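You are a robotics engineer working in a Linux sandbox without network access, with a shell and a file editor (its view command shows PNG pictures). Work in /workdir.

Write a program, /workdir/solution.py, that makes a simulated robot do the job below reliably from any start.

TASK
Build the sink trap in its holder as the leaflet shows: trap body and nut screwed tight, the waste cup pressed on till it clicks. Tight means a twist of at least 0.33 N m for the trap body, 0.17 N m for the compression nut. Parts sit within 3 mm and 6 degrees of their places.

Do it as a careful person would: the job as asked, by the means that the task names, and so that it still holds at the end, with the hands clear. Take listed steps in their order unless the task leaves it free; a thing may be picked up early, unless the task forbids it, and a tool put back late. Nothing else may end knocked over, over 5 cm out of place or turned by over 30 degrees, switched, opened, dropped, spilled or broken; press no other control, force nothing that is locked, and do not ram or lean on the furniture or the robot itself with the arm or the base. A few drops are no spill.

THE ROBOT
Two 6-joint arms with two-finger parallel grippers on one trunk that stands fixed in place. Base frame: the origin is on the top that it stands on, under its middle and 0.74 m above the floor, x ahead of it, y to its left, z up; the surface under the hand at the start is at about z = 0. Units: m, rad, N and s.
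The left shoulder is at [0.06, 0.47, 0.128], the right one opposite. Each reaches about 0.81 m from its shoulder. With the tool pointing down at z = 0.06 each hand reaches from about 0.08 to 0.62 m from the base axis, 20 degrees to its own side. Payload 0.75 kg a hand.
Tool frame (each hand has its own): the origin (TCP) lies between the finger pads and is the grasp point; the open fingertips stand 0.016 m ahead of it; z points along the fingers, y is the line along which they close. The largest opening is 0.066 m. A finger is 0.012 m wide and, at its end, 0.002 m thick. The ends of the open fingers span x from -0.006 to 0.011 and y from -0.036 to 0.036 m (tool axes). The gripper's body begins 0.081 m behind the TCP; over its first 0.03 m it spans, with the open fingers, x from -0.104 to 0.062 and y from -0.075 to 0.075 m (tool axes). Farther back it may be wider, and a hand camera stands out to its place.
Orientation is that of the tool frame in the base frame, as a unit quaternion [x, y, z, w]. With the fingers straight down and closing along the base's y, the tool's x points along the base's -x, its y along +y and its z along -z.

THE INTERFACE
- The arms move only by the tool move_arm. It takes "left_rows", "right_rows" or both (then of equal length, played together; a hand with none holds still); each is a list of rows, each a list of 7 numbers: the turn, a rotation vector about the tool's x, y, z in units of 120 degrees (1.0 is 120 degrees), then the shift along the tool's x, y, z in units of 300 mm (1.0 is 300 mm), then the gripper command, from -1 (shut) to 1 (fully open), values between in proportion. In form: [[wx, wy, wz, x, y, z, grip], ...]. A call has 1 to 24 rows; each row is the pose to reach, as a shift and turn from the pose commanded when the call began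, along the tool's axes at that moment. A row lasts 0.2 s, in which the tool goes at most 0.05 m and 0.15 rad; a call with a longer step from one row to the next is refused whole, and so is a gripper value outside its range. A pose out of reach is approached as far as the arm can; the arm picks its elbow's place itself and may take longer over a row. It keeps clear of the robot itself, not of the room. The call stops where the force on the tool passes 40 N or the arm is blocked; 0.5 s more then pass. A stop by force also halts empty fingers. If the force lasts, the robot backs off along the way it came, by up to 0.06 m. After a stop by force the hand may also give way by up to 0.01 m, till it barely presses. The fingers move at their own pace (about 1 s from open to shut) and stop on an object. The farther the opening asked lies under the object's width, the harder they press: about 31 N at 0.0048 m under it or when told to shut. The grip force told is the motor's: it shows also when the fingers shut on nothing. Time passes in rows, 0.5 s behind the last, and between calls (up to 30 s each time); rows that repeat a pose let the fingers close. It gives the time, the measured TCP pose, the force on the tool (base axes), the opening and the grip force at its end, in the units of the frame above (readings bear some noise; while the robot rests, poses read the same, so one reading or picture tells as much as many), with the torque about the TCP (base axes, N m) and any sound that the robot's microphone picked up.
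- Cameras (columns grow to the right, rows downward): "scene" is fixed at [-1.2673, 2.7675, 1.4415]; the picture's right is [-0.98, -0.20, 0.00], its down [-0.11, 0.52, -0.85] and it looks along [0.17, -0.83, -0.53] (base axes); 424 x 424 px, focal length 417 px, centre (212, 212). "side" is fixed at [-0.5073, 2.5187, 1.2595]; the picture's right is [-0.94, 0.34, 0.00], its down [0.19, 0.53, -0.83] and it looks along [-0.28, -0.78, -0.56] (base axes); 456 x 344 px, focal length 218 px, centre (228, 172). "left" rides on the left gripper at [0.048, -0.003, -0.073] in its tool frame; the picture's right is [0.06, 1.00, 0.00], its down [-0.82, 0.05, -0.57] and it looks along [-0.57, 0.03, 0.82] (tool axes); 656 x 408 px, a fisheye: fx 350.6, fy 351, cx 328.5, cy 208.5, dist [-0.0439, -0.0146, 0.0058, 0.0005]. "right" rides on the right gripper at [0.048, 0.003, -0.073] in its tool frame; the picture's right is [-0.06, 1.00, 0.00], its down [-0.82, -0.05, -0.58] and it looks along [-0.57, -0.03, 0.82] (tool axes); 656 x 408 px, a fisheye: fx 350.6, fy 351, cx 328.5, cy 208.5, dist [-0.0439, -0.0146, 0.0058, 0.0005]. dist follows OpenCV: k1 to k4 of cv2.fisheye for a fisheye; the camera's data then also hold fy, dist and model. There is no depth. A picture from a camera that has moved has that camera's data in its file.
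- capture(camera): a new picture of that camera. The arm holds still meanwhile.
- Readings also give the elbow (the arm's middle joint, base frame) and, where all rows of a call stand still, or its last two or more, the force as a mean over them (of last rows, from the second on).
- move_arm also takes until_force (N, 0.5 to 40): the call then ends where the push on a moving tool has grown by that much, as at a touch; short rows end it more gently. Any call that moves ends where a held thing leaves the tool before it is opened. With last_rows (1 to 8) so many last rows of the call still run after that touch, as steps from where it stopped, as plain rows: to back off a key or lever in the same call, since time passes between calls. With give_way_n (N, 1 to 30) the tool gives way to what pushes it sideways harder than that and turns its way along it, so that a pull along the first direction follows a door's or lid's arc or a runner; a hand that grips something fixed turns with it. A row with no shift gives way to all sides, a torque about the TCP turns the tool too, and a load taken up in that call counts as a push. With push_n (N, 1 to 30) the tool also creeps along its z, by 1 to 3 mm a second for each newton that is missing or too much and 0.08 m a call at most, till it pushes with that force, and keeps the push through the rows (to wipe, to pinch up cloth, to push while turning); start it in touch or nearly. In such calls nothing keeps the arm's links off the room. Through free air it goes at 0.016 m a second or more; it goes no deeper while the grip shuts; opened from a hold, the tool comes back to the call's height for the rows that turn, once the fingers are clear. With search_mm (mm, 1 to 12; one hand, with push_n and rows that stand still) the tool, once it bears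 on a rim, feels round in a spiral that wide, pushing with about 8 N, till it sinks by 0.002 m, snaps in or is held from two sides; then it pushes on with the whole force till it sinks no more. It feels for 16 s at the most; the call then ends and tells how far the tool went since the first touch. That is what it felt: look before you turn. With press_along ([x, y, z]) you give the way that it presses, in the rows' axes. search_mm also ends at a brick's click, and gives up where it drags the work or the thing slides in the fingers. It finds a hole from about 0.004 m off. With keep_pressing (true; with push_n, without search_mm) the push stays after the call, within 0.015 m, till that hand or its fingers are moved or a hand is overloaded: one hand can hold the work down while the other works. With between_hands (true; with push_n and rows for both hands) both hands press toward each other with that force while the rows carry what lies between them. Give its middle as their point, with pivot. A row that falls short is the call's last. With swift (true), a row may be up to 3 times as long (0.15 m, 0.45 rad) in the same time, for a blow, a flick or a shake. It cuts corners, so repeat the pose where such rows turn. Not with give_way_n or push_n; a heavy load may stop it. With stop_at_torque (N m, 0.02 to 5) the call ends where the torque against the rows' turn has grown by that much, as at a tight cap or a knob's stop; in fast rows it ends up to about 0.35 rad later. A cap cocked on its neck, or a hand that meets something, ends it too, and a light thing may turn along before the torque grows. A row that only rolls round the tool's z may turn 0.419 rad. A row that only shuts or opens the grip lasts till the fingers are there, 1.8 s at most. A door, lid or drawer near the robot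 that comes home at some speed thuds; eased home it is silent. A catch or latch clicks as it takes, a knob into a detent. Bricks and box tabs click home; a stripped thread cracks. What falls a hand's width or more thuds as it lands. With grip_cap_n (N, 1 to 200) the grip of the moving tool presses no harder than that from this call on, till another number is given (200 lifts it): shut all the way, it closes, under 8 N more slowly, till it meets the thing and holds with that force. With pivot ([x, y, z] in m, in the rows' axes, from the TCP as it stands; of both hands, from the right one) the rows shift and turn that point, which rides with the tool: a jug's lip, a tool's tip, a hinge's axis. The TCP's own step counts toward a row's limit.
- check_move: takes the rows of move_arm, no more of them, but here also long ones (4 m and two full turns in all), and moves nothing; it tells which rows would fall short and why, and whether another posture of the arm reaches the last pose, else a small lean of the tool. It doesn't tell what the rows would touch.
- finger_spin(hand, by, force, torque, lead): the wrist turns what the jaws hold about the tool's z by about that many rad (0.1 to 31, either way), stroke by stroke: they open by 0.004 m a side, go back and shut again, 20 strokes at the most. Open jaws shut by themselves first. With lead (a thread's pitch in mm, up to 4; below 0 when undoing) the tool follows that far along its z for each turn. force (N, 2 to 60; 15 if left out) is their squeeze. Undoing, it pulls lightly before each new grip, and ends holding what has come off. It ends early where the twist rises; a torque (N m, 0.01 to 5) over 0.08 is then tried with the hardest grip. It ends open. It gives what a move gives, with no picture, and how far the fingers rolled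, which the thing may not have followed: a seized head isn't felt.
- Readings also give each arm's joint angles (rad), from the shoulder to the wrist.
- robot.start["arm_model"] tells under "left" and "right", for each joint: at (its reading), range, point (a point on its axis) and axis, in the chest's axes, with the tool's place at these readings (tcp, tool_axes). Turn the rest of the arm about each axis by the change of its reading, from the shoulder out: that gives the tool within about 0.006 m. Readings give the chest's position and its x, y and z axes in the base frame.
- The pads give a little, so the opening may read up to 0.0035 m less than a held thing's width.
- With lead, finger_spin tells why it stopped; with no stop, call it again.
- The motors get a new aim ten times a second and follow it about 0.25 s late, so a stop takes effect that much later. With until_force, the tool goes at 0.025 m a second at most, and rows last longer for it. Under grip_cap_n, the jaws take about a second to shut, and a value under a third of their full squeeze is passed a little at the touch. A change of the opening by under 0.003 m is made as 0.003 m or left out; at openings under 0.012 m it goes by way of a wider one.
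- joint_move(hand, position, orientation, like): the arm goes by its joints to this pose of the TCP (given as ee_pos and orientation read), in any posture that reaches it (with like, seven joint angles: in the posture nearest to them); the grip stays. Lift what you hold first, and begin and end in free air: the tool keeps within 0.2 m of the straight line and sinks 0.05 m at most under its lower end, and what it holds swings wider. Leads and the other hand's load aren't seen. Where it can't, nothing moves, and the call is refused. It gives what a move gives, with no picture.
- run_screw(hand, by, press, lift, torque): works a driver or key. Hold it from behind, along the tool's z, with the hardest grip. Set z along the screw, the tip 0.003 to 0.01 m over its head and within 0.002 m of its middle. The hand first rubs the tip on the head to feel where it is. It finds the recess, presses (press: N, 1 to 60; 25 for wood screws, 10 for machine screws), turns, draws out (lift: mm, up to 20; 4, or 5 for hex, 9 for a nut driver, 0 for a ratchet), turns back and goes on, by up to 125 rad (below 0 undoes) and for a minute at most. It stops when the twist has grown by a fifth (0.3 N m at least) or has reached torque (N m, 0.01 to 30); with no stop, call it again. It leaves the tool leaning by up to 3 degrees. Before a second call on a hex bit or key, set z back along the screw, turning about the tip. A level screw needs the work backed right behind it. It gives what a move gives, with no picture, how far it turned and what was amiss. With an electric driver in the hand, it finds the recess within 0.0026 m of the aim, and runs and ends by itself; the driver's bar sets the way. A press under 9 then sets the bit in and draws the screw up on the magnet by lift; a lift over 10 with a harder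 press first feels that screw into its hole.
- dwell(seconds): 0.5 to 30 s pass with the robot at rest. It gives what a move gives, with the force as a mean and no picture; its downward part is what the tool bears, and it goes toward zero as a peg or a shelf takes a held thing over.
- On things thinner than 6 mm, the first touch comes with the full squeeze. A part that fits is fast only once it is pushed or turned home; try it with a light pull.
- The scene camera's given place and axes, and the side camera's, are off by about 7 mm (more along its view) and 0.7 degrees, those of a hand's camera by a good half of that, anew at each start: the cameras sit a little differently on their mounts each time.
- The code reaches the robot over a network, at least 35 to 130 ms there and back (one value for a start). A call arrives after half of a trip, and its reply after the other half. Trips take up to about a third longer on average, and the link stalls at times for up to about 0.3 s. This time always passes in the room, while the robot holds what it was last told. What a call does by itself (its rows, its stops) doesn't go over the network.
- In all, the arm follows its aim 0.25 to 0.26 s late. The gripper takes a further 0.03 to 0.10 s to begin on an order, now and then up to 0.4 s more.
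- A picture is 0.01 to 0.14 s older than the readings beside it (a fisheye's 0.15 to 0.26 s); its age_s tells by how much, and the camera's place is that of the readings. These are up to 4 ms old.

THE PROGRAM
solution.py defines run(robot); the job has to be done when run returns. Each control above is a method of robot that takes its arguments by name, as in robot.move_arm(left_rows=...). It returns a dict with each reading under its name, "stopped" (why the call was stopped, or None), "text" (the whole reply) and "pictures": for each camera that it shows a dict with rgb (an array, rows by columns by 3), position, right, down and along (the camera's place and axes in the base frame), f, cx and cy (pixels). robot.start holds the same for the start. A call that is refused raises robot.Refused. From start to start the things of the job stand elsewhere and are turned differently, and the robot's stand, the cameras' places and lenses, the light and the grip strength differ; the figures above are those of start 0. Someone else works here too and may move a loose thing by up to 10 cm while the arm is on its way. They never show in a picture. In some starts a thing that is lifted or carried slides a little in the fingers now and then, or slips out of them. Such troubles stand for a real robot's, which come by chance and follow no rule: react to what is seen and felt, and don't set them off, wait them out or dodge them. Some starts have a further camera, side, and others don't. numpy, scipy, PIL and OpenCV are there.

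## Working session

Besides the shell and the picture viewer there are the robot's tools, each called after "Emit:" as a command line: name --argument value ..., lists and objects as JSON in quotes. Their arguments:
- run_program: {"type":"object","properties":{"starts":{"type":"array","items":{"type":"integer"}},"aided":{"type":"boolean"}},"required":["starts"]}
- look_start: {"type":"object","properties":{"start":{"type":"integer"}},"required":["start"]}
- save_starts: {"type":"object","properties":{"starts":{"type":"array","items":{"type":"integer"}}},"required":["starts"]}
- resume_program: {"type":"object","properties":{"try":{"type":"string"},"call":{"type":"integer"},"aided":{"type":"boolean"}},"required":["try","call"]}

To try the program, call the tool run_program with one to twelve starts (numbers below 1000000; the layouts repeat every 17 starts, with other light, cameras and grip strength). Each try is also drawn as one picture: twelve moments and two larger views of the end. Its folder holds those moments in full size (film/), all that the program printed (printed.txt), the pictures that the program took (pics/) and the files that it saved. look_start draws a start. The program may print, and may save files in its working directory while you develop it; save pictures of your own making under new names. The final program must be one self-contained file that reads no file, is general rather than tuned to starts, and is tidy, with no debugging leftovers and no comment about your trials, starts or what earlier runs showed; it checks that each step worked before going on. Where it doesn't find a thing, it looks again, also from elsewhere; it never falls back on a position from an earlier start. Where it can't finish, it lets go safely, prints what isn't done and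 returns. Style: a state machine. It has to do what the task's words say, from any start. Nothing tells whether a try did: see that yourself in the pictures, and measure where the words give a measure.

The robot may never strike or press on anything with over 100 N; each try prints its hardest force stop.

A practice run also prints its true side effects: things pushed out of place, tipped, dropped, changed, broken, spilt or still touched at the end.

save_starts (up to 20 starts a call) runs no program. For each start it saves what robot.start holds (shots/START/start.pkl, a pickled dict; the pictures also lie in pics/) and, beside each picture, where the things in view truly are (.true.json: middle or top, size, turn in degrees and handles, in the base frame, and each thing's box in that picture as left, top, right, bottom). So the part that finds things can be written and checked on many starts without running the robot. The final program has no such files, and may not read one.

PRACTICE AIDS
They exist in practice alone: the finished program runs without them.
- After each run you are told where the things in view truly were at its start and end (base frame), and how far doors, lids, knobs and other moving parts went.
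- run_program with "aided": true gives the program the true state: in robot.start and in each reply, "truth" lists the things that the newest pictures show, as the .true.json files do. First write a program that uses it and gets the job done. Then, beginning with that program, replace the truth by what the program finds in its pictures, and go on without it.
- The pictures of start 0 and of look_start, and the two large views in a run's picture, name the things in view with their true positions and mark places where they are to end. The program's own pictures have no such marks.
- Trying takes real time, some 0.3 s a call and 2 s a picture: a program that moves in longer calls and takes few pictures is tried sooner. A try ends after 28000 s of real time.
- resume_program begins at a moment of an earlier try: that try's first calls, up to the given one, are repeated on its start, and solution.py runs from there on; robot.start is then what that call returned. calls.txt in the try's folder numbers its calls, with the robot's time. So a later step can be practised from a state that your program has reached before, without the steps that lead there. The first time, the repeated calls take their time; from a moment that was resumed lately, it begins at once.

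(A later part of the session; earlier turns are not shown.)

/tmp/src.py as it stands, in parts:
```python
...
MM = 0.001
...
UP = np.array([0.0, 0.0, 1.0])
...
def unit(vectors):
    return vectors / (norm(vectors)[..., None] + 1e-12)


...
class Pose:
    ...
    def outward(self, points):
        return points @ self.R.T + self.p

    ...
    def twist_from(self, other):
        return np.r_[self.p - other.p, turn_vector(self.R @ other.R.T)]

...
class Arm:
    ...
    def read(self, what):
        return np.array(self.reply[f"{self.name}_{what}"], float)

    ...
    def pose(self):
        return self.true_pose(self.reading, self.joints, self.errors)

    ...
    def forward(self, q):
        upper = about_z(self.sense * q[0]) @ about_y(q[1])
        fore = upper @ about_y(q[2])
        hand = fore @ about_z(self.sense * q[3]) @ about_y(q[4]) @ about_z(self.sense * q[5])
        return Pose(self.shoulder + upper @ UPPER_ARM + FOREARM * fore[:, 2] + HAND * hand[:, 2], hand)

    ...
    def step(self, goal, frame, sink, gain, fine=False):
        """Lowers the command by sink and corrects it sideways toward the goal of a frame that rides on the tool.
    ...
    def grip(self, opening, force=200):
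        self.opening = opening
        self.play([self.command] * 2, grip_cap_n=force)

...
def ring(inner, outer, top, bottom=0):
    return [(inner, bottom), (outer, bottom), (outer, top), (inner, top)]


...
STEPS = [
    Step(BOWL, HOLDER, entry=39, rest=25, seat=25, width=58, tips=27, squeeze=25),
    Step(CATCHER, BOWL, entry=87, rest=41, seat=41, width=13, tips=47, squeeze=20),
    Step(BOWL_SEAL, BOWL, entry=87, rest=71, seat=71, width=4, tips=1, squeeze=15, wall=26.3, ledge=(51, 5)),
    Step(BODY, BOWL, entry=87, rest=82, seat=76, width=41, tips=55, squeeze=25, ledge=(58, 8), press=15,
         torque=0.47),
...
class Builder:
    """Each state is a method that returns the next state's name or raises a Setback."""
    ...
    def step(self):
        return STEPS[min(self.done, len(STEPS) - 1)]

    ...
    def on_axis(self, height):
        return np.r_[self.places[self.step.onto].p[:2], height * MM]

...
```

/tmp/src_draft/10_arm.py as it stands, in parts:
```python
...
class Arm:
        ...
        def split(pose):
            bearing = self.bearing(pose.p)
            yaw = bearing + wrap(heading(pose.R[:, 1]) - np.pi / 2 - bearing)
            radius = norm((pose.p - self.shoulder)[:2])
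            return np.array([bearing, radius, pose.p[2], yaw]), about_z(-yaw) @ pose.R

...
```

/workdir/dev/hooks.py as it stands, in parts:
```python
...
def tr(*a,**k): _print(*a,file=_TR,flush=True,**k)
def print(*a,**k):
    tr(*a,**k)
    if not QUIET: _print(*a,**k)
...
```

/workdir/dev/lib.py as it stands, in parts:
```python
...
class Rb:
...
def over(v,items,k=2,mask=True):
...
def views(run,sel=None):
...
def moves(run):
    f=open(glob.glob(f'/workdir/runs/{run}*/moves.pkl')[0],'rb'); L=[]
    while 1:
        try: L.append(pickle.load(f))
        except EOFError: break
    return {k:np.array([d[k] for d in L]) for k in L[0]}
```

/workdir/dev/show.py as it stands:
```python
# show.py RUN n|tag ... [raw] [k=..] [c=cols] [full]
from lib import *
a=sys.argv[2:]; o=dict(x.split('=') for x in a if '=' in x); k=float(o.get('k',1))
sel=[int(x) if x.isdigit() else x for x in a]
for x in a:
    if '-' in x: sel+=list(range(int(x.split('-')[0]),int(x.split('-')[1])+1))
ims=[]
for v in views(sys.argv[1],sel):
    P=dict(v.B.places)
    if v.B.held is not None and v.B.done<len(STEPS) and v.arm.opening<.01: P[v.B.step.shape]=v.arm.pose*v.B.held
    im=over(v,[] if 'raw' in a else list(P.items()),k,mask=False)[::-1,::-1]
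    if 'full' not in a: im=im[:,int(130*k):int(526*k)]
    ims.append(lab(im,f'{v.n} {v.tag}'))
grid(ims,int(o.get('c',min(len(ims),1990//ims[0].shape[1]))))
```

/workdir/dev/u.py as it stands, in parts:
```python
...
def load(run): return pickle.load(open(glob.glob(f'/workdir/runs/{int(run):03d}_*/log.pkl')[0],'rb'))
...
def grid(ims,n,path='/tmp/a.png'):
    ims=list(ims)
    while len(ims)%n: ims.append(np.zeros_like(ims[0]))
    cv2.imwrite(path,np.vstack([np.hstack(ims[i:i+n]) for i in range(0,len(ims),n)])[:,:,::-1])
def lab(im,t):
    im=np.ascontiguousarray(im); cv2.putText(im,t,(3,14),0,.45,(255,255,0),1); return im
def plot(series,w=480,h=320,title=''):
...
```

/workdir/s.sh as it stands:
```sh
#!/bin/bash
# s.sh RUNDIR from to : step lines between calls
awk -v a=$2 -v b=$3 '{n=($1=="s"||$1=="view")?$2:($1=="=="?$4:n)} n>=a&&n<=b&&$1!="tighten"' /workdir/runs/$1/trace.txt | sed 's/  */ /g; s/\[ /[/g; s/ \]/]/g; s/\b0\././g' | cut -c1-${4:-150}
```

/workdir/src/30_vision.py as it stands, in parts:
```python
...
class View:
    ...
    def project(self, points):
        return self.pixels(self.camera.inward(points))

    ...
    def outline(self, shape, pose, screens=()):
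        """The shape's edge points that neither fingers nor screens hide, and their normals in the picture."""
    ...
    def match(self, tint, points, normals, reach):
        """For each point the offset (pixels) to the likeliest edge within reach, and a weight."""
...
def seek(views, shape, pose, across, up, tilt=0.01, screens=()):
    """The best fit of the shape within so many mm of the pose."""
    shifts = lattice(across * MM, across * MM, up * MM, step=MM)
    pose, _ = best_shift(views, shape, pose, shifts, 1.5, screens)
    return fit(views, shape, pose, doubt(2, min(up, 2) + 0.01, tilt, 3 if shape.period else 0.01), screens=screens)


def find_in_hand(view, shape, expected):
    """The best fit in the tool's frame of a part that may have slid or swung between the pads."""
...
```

View /tmp/a.png

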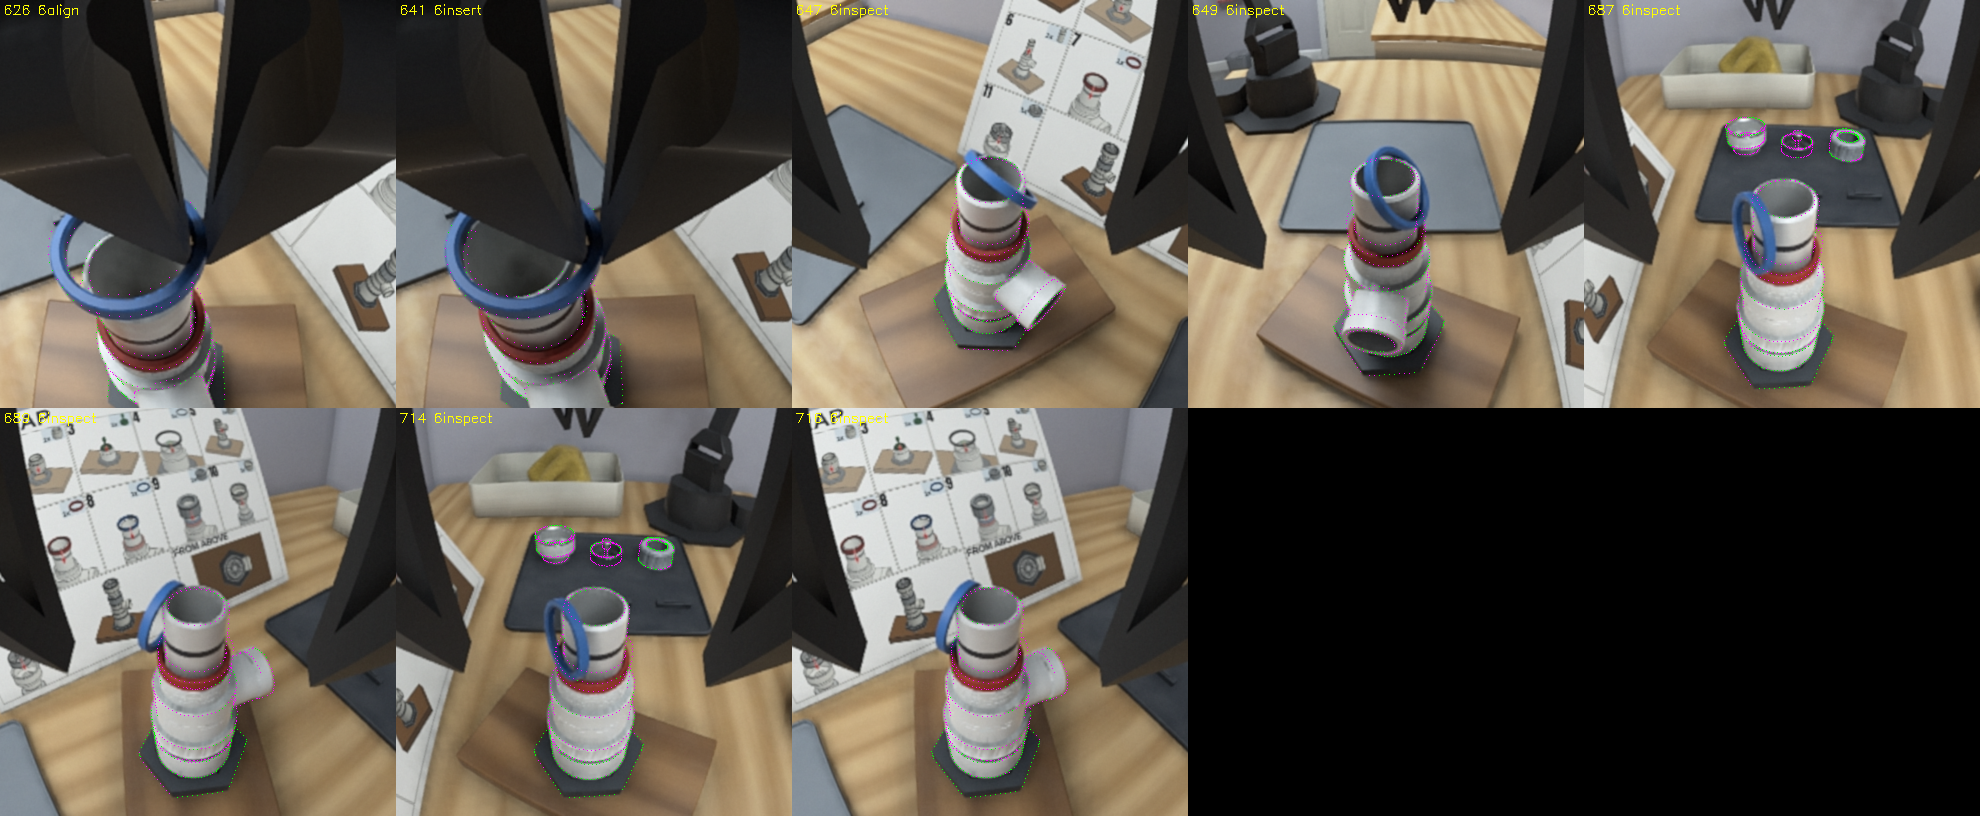

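```bash
cd /workdir && ./s.sh 027_start10 624 645; cd dev; python3 show.py 027_start10 535 547 626 641 k=2 c=2 >/dev/null; cat > q.py <<'E'
from lib import *
ims=[]
for run in ('027_start10','023_start11','021_start8'):
  for v in views(run,('5align','5insert','6align','6insert','2align','2insert')):
    B=v.B; P=dict(B.places); P={s:P[s] for s in B.stack}; P[B.step.shape]=v.arm.pose*B.held
    c=(v.project(B.goal.p)*2).astype(int)
    im=np.pad(over(v,list(P.items()),2,mask=False),((200,200),(200,200),(0,0)))[c[1]+20:c[1]+350,c[0]+35:c[0]+365][::-1,::-1]
    ims.append(lab(im,f'{v.n} {v.tag}'))
grid(ims,6)
E
python3 q.py
```

```text
== 6align call 625 t 889.6
 view 626 [('t pipe', [.266, .024], [.114, .187], 0, -97.0), ('t ring', [.266, .025], [.194, .203], 4, -29.0)]
held .0035 .68 [.06 -.09 -.04 .2 .36 -.31]
target .35 46 [.07 -1.31 -.78] .0
 s 627 [-1. .8 -1.8] [-2.2 -.2 .5] [.4 2.7 -.1]
 s 628 [.4 -.9 -.6] [-2.4 .2 .1] [-3.8 -8.5 -5.1]
 s 629 [.1 1.2 -.] [-1.6 .5 -.] [4.5 9.8 3.8]
 s 630 [.1 .6 .5] [-1.7 .6 -.1] [4.4 11.1 4.8]
== 6insert call 630 t 893.2
 s 631 [-.4 -.4 5.4] [-2.2 .8 -.] [4.6 10.4 5.7]
 s 632 [. -.5 1.2] [-2.4 1. -.1] [5.3 12.2 5.8]
 s 633 [.2 -.5 .5] [-2.3 .9 -.1] [4.4 12.4 5.]
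 s 634 [.3 -.4 .5] [-2.3 .9 -.1] [3.9 10.3 5.6]
 s 635 [.3 . .4] [-2.2 1. -.1] [4.2 11. 4.8]
 s 636 [.7 .2 1.8] [-2.1 .9 -.1] [4.9 10.8 5.7]
 s 637 [.5 -.3 1.8] [-2.3 .9 -.1] [3.5 7.3 5.1]
 s 638 [.4 -.1 1.7] [-2.2 1. -.1] [2.6 6.4 5.]
 s 639 [.7 .3 1.6] [-2.1 .9 -.1] [4.1 9.2 7.7]
 s 640 [1.9 .4 -1.6] [-2.2 1. -.3] [7.1 15.3 9.8]
 view 641 [('t pipe', [.266, .024], [.114, .187], 0, -98.0), ('t ring', [.269, .024], [.184, .192], 4, -30.0)]
held .0035 .66 [-.27 .1 -.43 -2.03 -.92 .19]
miss [1.84 .66 -1.1]
== 6release call 641 t 901.7
 s 643 [-.2 -.1 -.5] [-. -. -.] [-5.2 -14.1 -6.5]
 s 644 [-.2 -.7 2.1] [-. -. .] [-5.8 -15. -6.8]
== 6inspect call 645 t 905.9
```

View /tmp/a.png

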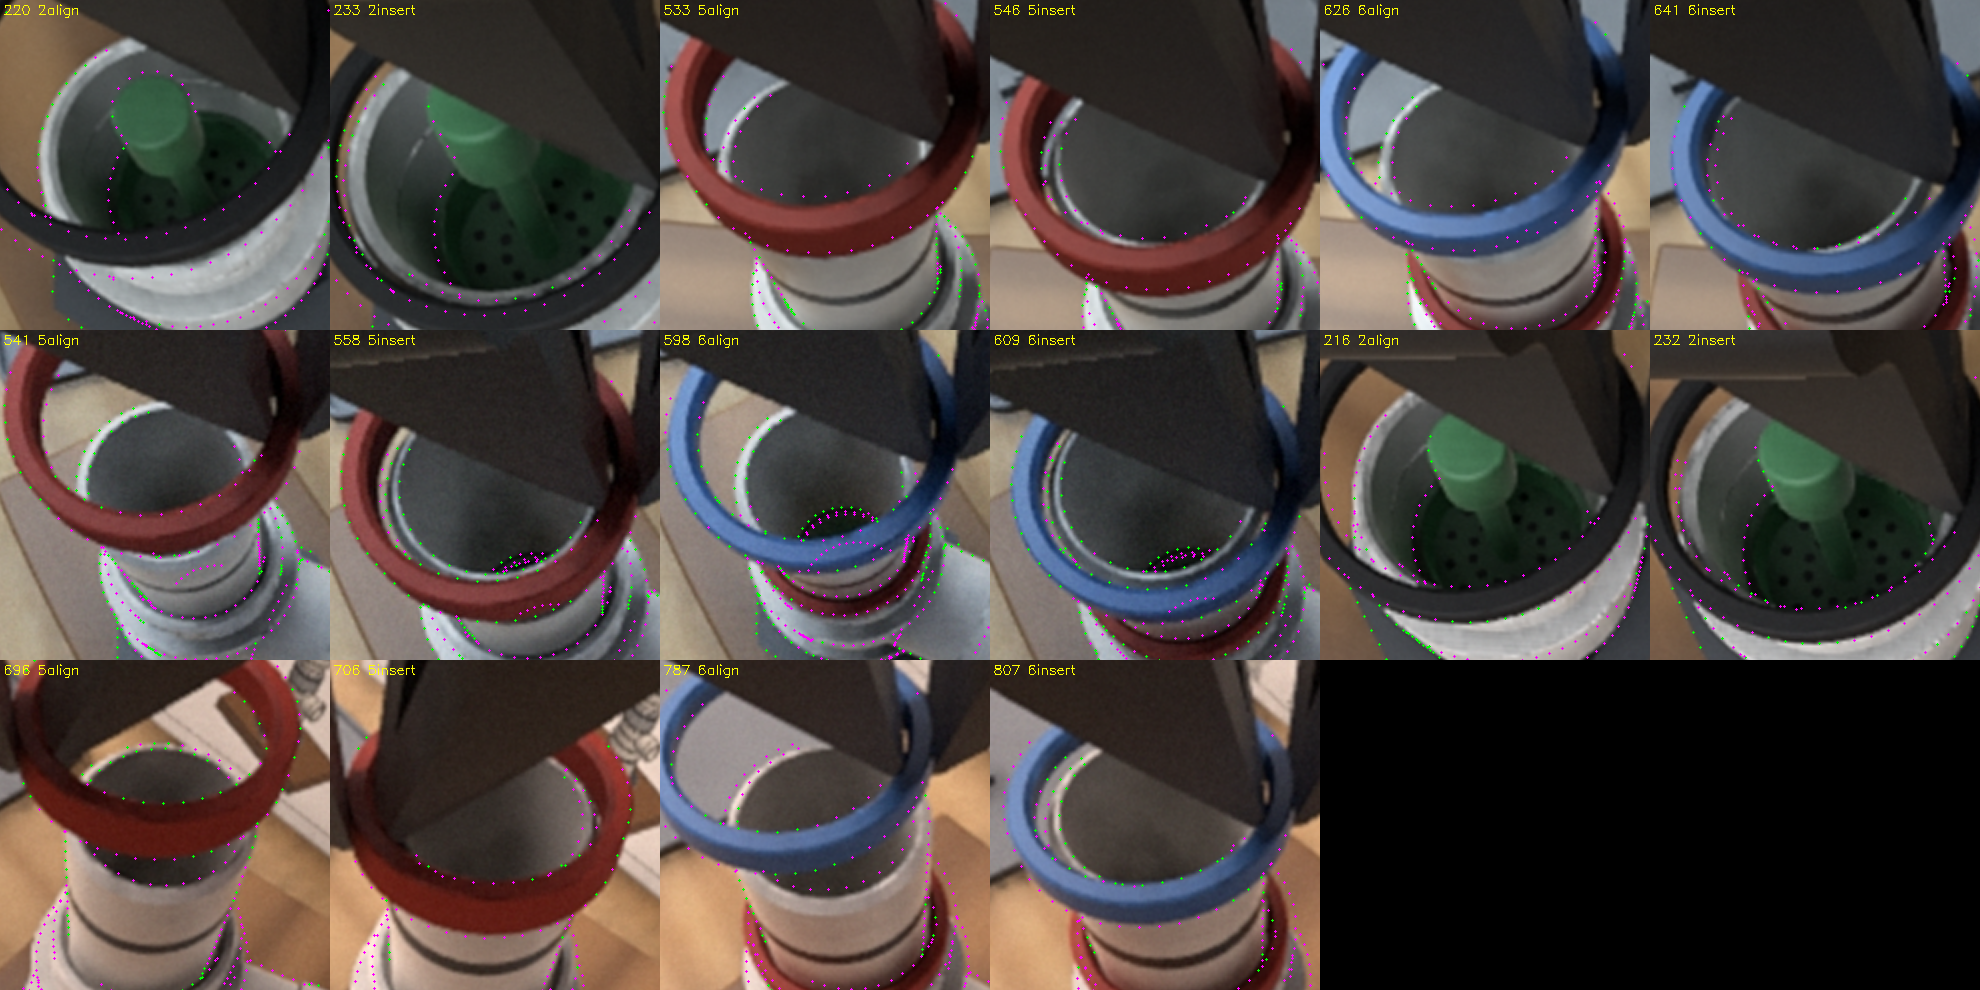

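```bash
cd /workdir && cat > dev/e6.py <<'E'

for k,w,f in ((2,57,3),(5,41,3),(6,41,12)):
    STEPS[k].wall=0; STEPS[k].width=w; STEPS[k].squeeze=f
def _close(self,width,squeeze):
    self.arm.grip(0,squeeze); tr('closed',self.arm.gap,self.arm.read('grasp_force'))
Builder.close=_close
E
ls runs/027_start10/ck | grep -E "_[25]pick"; ./mk.py from=027_start10:2pick exp=dev/e6.py stop=7locate
```

```text
201_2pick.pkl
513_5pick.pkl
resume /workdir/runs/027_start10/ck/201_2pick.pkl
```

Emit:
resume_program --try "027_start10" --call 201 --aided true

```text
start 10: the program ran to its end; ended at 520 s after 93 calls; force stops 0; side effects: none; picture: runs/028_start10/film.png
truly, at the start (base frame, m): trap holder middle [0.267, 0.024, 0.02], turned -26.0 degrees; trap bowl middle [0.339, 0.333, 0.035], turned -90.0 degrees; sediment catcher middle [0.339, 0.213, 0.034], turned -90.0 degrees; bowl seal middle [0.254, 0.213, 0.015], turned -90.0 degrees; inlet pipe middle [0.324, -0.198, 0.041], turned -91.0 degrees; pipe seal middle [0.239, -0.198, 0.016], turned -91.0 degrees; strainer basket middle [0.244, -0.308, 0.02], turned -91.0 degrees; trap body middle [0.176, 0.357, 0.038], turned 111.0 degrees; compression nut middle [0.167, -0.307, 0.018], turned -91.0 degrees; waste cup middle [0.322, -0.308, 0.024], turned -91.0 degrees; yellow t-shirt middle [0.348, -0.576, 0.036], its own corners (two of the hem, then the upper outer ends) [[0.312, -0.52, 0.006], [0.327, -0.559, 0.006], [0.298, -0.654, 0.009], [0.441, -0.538, 0.005]], the middle of its top edge [0.393, -0.655, 0.013], 25% lying open; washing basket middle [0.36, -0.568, 0.038], turned 180.0 degrees; grey parts tray middle [0.264, 0.273, 0.008], turned -90.0 degrees; sink trap leaflet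 middle [0.512, -0.032, 0.133], turned -89.0 degrees; black parts tray middle [0.243, -0.263, 0.008], turned -91.0 degrees
truly, at the end (base frame, m): trap holder middle [0.267, 0.024, 0.02], turned -26.0 degrees; trap bowl middle [0.267, 0.024, 0.056], turned -86.0 degrees; sediment catcher middle [0.267, 0.023, 0.071], turned -67.0 degrees; bowl seal middle [0.271, 0.232, 0.012], turned -98.0 degrees; inlet pipe middle [0.324, -0.198, 0.041], turned -91.0 degrees; pipe seal middle [0.239, -0.198, 0.016], turned -91.0 degrees; thrust ring middle [0.159, -0.197, 0.015], turned -91.0 degrees; strainer basket middle [0.244, -0.308, 0.02], turned -91.0 degrees; trap body middle [0.176, 0.357, 0.038], turned 111.0 degrees; compression nut middle [0.167, -0.307, 0.018], turned -91.0 degrees; waste cup middle [0.322, -0.308, 0.024], turned -91.0 degrees; grey parts tray middle [0.264, 0.273, 0.008], turned -90.0 degrees; black parts tray middle [0.243, -0.263, 0.008], turned -91.0 degrees; yellow t-shirt middle [0.348, -0.576, 0.036], its own corners (two of the hem, then the upper outer ends) [[0.312, -0.52, 0.006], [0.327, -0.559, 0.006], [0.298, -0.654, 0.009], [0.441, -0.538, 0.005]], the middle of its top edge [0.393, -0.655, 0.013], 25% lying open; washing basket middle [0.36, -0.568, 0.038], turned 180.0 degrees; sink trap leaflet middle [0.512, -0.032, 0.133], turned -89.0 degrees
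END 2give_up 294
```

```bash
cd /workdir; ./c.sh 028 '2|5|6' 'trap holder|CAR|ALI|REL|PIC|LOC' | cut -c1-1200; cd dev; cat > crop.py <<'E'
# crop.py RUN tags... : crops round the current part
from lib import *
ims=[]; a=sys.argv[2:]; o=dict(x.split('=') for x in a if '=' in x); k=float(o.get('k',1.5)); h=int(o.get('h',165))
for v in views(sys.argv[1],[int(x) if x.isdigit() else x for x in a])[:int(o.get('n',18))]:
    B=v.B; P=dict(B.places)
    if B.held: P[B.step.shape]=v.arm.pose*B.held
    c=np.clip(v.project(P.get(B.step.shape,B.goal).outward(B.step.shape.crown)),0,[655,407]); c=(c*k).astype(int)
    im=np.pad(over(v,[] if 'raw' in a else list(P.items()),k,mask=False),((h,h),(h,h),(0,0)))[c[1]:c[1]+2*h,c[0]:c[0]+2*h][::-1,::-1]
    ims.append(lab(im,f'{v.run[9:]}: {v.n} {v.tag}'))
grid(ims,min(len(ims),1990//(2*h)))
E
python3 crop.py 028 2align 2insert 5align 5insert 6align 6insert n=12
```

```text
##### 028_start10
[2] pick left lean 0 .8 135 [-.1 .1 0] closed .0563 4.3 #216 move_arm: stopped in row 1 (left hand): the held thing left the tool bowl seal, pick: stopped in row 1 (left hand): the held thing left the tool REC216 bowl seal, recover: the hand is empty REC222 locate .72 261 [-2.7 -.7 11.8 -0 -0 -0] 0 pick left lean 0 .77 135 [.4 -.1 -0] closed .0549 3.8 #243 move_arm: stopped in row 1 (left hand): the held thing left the tool bowl seal, pick: stopped in row 1 (left hand): the held thing left the tool REC243 bowl seal, recover: the hand is empty REC250 locate .04 264 [5.4 3.9 5.1 -0 -0 -0] 0 SEA256 search [.3 .2 0] (np.float64(.36), array([273.99, 232.48,   3.76])) locate .29 262 [-.1 .7 1.9 -0 0 0] 0 SEA265 search [.3 .2 0] (np.float64(.4), array([274.29, 233.24,   4.2 ])) locate .33 264 [-.7 -.1 1.5 -0 0 -0] 0 SEA273 search [.3 .2 0] (np.float64(.36), array([275.24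, 232.87,   3.4 ])) locate .33 267 [-1.8 .4 2.7 -0 0 0] 0 SEA281 TIGHTWAY [57.4 54.6 15.3] bowl seal, search: there is no free way REC283 SEA285 search [.3 .1 0] None TIGHTWAY [27.8 36.9 49] bowl seal, search: there is no free way GIV291 Not done: bowl seal, trap body, inlet pipe, pipe seal, thrust ring, compression nut, wTraceback (most recent call last):
  File "/workdir/dev/crop.py", line 10, in <module>
    grid(ims,min(len(ims),1990//(2*h)))
    ~~~~^^^^^^^^^^^^^^^^^^^^^^^^^^^^^^^
  File "/workdir/dev/u.py", line 11, in grid
    while len(ims)%n: ims.append(np.zeros_like(ims[0]))
          ~~~~~~~~^~
ZeroDivisionError: integer modulo by zero
```

View /tmp/a.png

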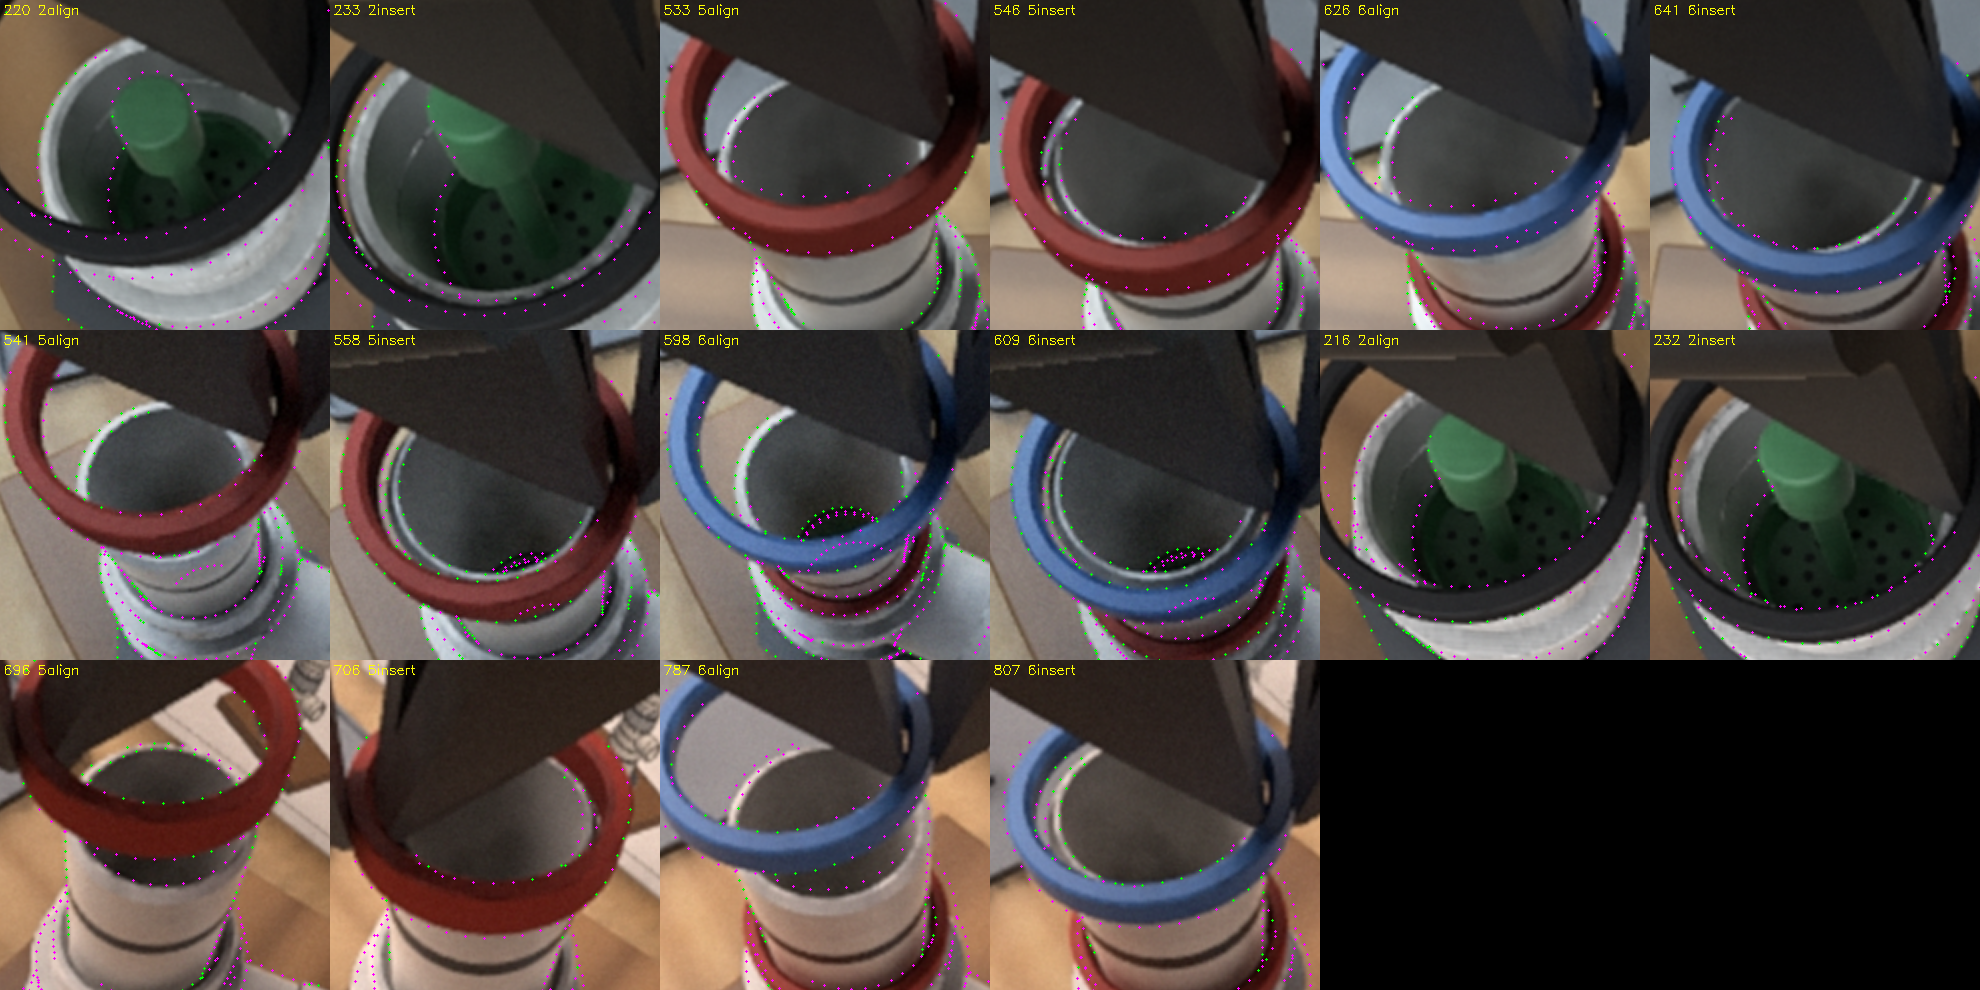

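```bash
cd /workdir/dev; cat > q.py <<'E'
from lib import *
ims=[]
for run in ('027_start10','023_start11','021_start8','019_start2'):
  for v in views(run,('5insert','6insert','2insert')):
    B=v.B; step=B.step; held=find_in_hand(v,step.shape,B.held).pose; ring=v.arm.pose*held
    place=B.places[step.onto]; scr=[(s,B.places[s]) for s in B.stack if s is not step.onto]+[(step.shape,ring)]
    f=seek([v],step.onto,place,4,0,screens=scr)
    rim=f.pose.outward(step.onto.height*UP); sight=unit(rim-v.camera.p); sh=f.pose.p-place.p; sh-=sight*(sh@sight)
    T=v.T; tt=(np.array(T[step.shape.name]['centre'])-T[step.onto.name]['centre'])[:2]/MM if step.onto.name in T and step.shape.name in T else None
    print(run,v.n,'%.2f'%f.support,f.count,(sh/MM).round(1),((ring.p-B.on_axis(step.entry)-sh)/MM).round(1),tt)
    c=(v.project(B.goal.p)*3).astype(int)
    im=cv2.resize(v.picture['rgb'],None,fx=3,fy=3,interpolation=cv2.INTER_CUBIC)
    P,N=v.outline(step.onto,f.pose,scr); o,w=v.match('light',P,N,2); w=w/(1+(1.25*o)**2)
    for u,ww in zip(v.project(P),w): cv2.circle(im,tuple(np.round((u+.5)*3-.5).astype(int).tolist()),2,(0,255,0) if ww>.5 else (255,0,255),-1)
    im=np.pad(im,((250,250),(250,250),(0,0)))[c[1]+100:c[1]+550,c[0]+55:c[0]+445][::-1,::-1]
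    ims.append(lab(im,f'{v.n} {v.tag}'))
grid(ims[:10],5)
E
python3 q.py
```

```text
027_start10 233 0.71 104 [ 0.5 -0.8  0.5] [-0.1  0.5 -0.9] [ 0. -1.]
027_start10 546 0.58 39 [ 0.4 -0.1 -0.1] [ 0.4  0.7 -1. ] [0. 0.]
027_start10 641 0.44 31 [-0.5 -0.  -0. ] [ 2.4  0.7 -2.1] [3. 0.]
023_start11 558 0.65 55 [0.1 0.1 0. ] [ 0.   0.1 -2.3] [0. 0.]
023_start11 609 0.66 41 [-0.1 -0.2 -0.1] [ 0.4 -0.5 -1.2] [0. 0.]
021_start8 232 0.75 86 [-0.2  0.2 -0.1] [ 0.8 -2.3  1. ] [ 2. -1.]
021_start8 706 0.63 34 [ 0.1 -0.5 -0.2] [-0.8  1.  -2.8] [-1.  0.]
021_start8 807 0.61 41 [ 0.2 -0.1 -0. ] [-0.5  0.7 -1.5] [0. 0.]
019_start2 211 0.67 94 [ 0.2 -0.6  0.3] [-0.8 -0.8 -0.7] [-2.  0.]
019_start2 501 0.57 37 [-0.2  0.2  0. ] [ 0.4 -0.4 -2.2] [-1. -2.]
019_start2 580 0.60 33 [-0.4 -0.1 -0.3] [ 0.9  0.2 -0.8] [ 0. -1.]
```

View /tmp/a.png

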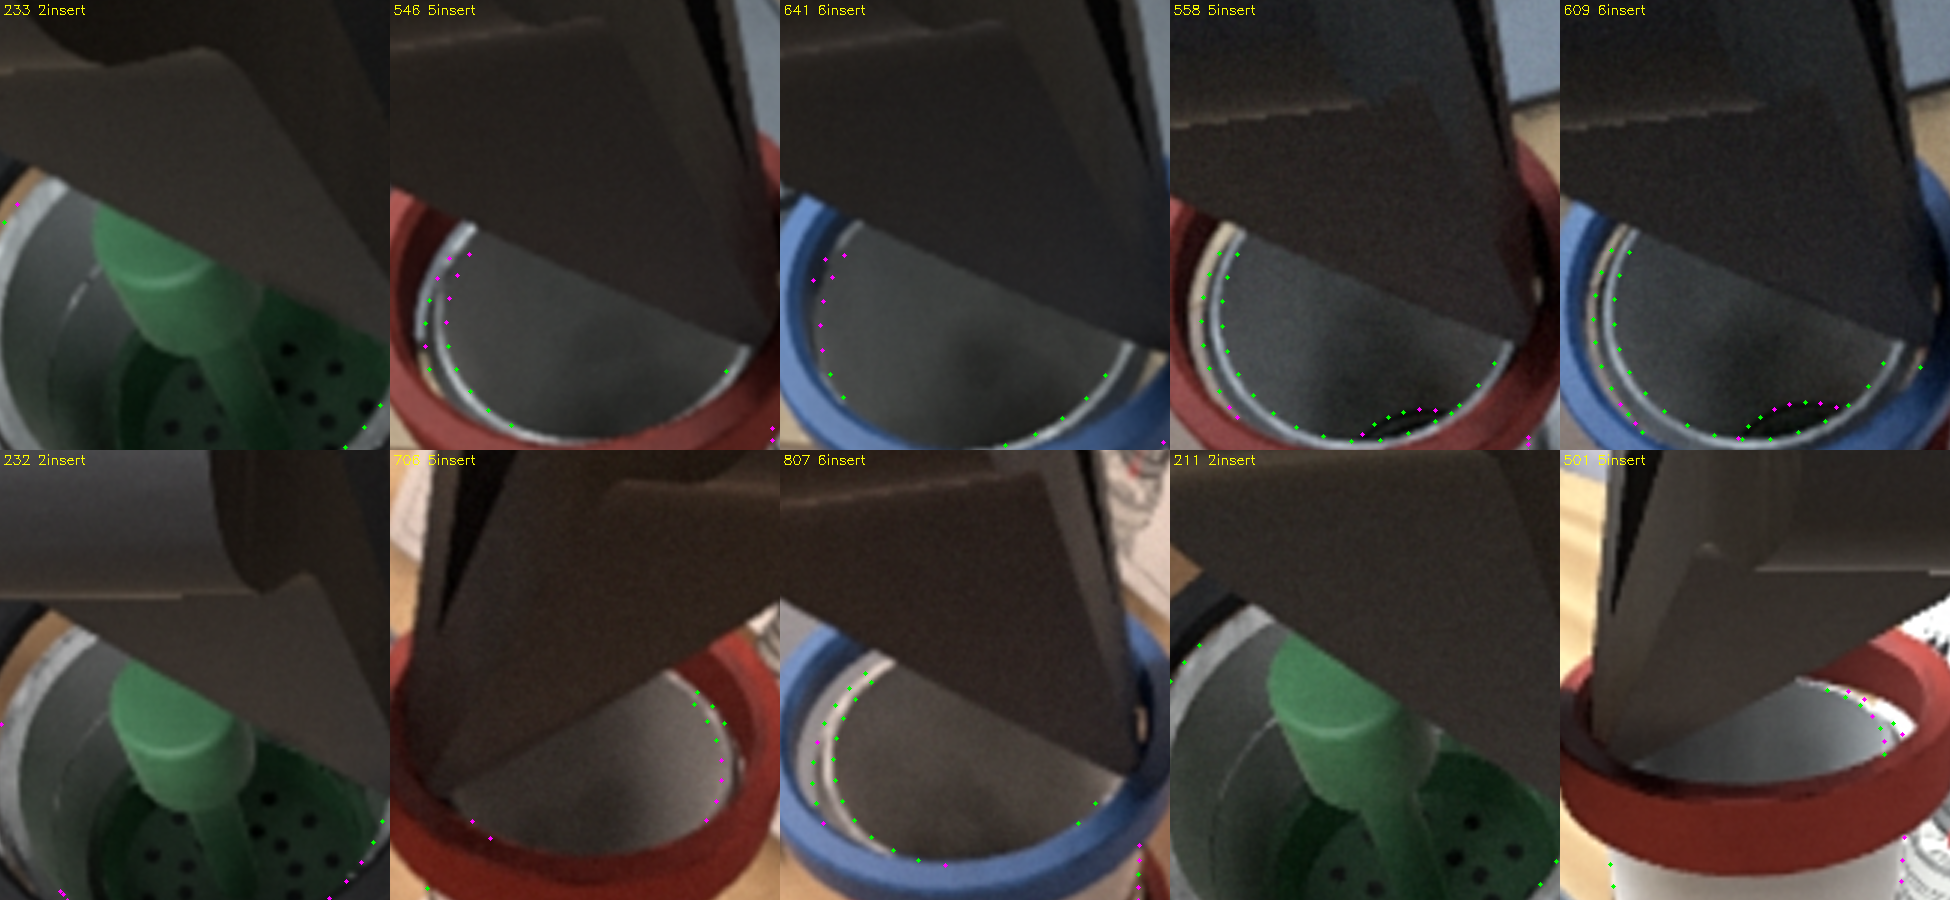

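```bash
cd /workdir/dev; cat > q.py <<'E'
from lib import *
np.set_printoptions(precision=2)
B=Builder(Rb(pickle.load(open('/workdir/shots/0/start.pkl','rb')))); A={a.name:a for a in B.arms}
for run in ['027_start%d/'%s for s in (0,1,3,4,5,6,7,9,10,12,13,15)]+['021_start11/','021_start8/']:
    f=open('/workdir/runs/'+run+'moves.pkl','rb'); L=[]
    while 1:
        try: L.append(pickle.load(f))
        except EOFError: break
    o=[]
    for h,a in A.items():
        Y=[]
        for d in L:
            if d['arm']!=h or d['tag']!='0survey': continue
            q=d['q']; J=np.array([a.forward(q+e).twist_from(a.forward(q)) for e in 1e-5*np.eye(6)])/1e-5
            Y.append(J@np.r_[d['F'],d['T']])
        o.append(np.percentile(np.abs(Y),70,axis=0))
    z=[(d['F'][2],d['tag']) for d in L if d['tag'].endswith('pick') and d['rows']==1]
    print(run[9:],*o,sorted(z)[-2:] and '%.1f %s'%sorted(z)[-2])
E
python3 q.py
```

```text
0/ [0.22 0.68 2.37 0.13 1.57 0.01] [0.48 0.7  2.55 0.18 1.51 0.03] []
1/ [0.31 0.66 2.31 0.18 1.21 0.03] [0.21 0.33 2.01 0.12 1.01 0.03] []
3/ [0.3  0.27 2.2  0.14 1.28 0.03] [0.17 0.41 2.24 0.15 1.22 0.03] []
4/ [0.17 0.56 2.57 0.16 1.56 0.03] [0.15 0.4  2.49 0.13 1.41 0.02] 3.9 0pick
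5/ [0.2  0.27 1.96 0.12 1.33 0.04] [0.22 0.75 2.31 0.14 1.29 0.03] []
6/ [0.18 0.35 2.26 0.16 1.21 0.03] [0.18 0.41 2.17 0.1  1.28 0.02] []
7/ [0.28 0.52 2.25 0.12 1.22 0.03] [0.24 0.22 2.38 0.09 1.39 0.02] []
9/ [0.26 0.53 2.32 0.17 1.37 0.03] [0.13 0.56 2.47 0.14 1.24 0.03] []
10/ [0.38 0.56 2.5  0.1  1.61 0.05] [0.22 0.55 2.39 0.11 1.48 0.03] 4.4 6pick
12/ [0.2  0.37 2.23 0.18 1.29 0.03] [0.29 0.6  2.45 0.14 1.45 0.02] []
13/ [0.23 0.31 2.39 0.16 1.44 0.02] [0.19 0.24 1.86 0.2  1.2  0.01] 3.5 0pick
15/ [0.27 0.52 2.23 0.12 1.12 0.04] [0.17 0.68 2.1  0.14 1.59 0.02] []
11/ [0.17 0.44 2.53 0.16 1.49 0.03] [0.25 0.41 2.33 0.1  1.34 0.03] 4.3 1pick
8/ [0.25 0.67 2.91 0.15 1.61 0.03] [0.23 0.58 2.54 0.16 1.41 0.04] 4.6 3pick
```

```bash
cd /workdir/dev; cat > q.py <<'E'
from lib import *
np.set_printoptions(precision=1)
B=Builder(Rb(pickle.load(open('/workdir/shots/0/start.pkl','rb')))); A={a.name:a for a in B.arms}; ims=[]
for run,rng in (('027_start10',((440,560),(560,690))),('023_start11',((615,700),(825,920))),('021_start8',((640,720),(1030,1125)))):
    M=moves(run); P=[]
    for i in range(len(M['n'])):
        a=A[M['arm'][i]];q=M['q'][i]; J=a.forward(q+1e-5*np.eye(6)[1]).twist_from(a.forward(q))/1e-5
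        P.append(J@np.r_[M['F'][i],M['T'][i]]/J[2])
    P=np.array(P)
    for a,b in rng:
        s=(M['n']>=a)&(M['n']<b); ims.append(plot([(M['n'][s],M['F'][s,2]),(M['n'][s],P[s]),(M['n'][s],M['p'][s,2]*100)],990,300,run))
grid(ims,2)
E
python3 q.py
```

```text
(no output)
```

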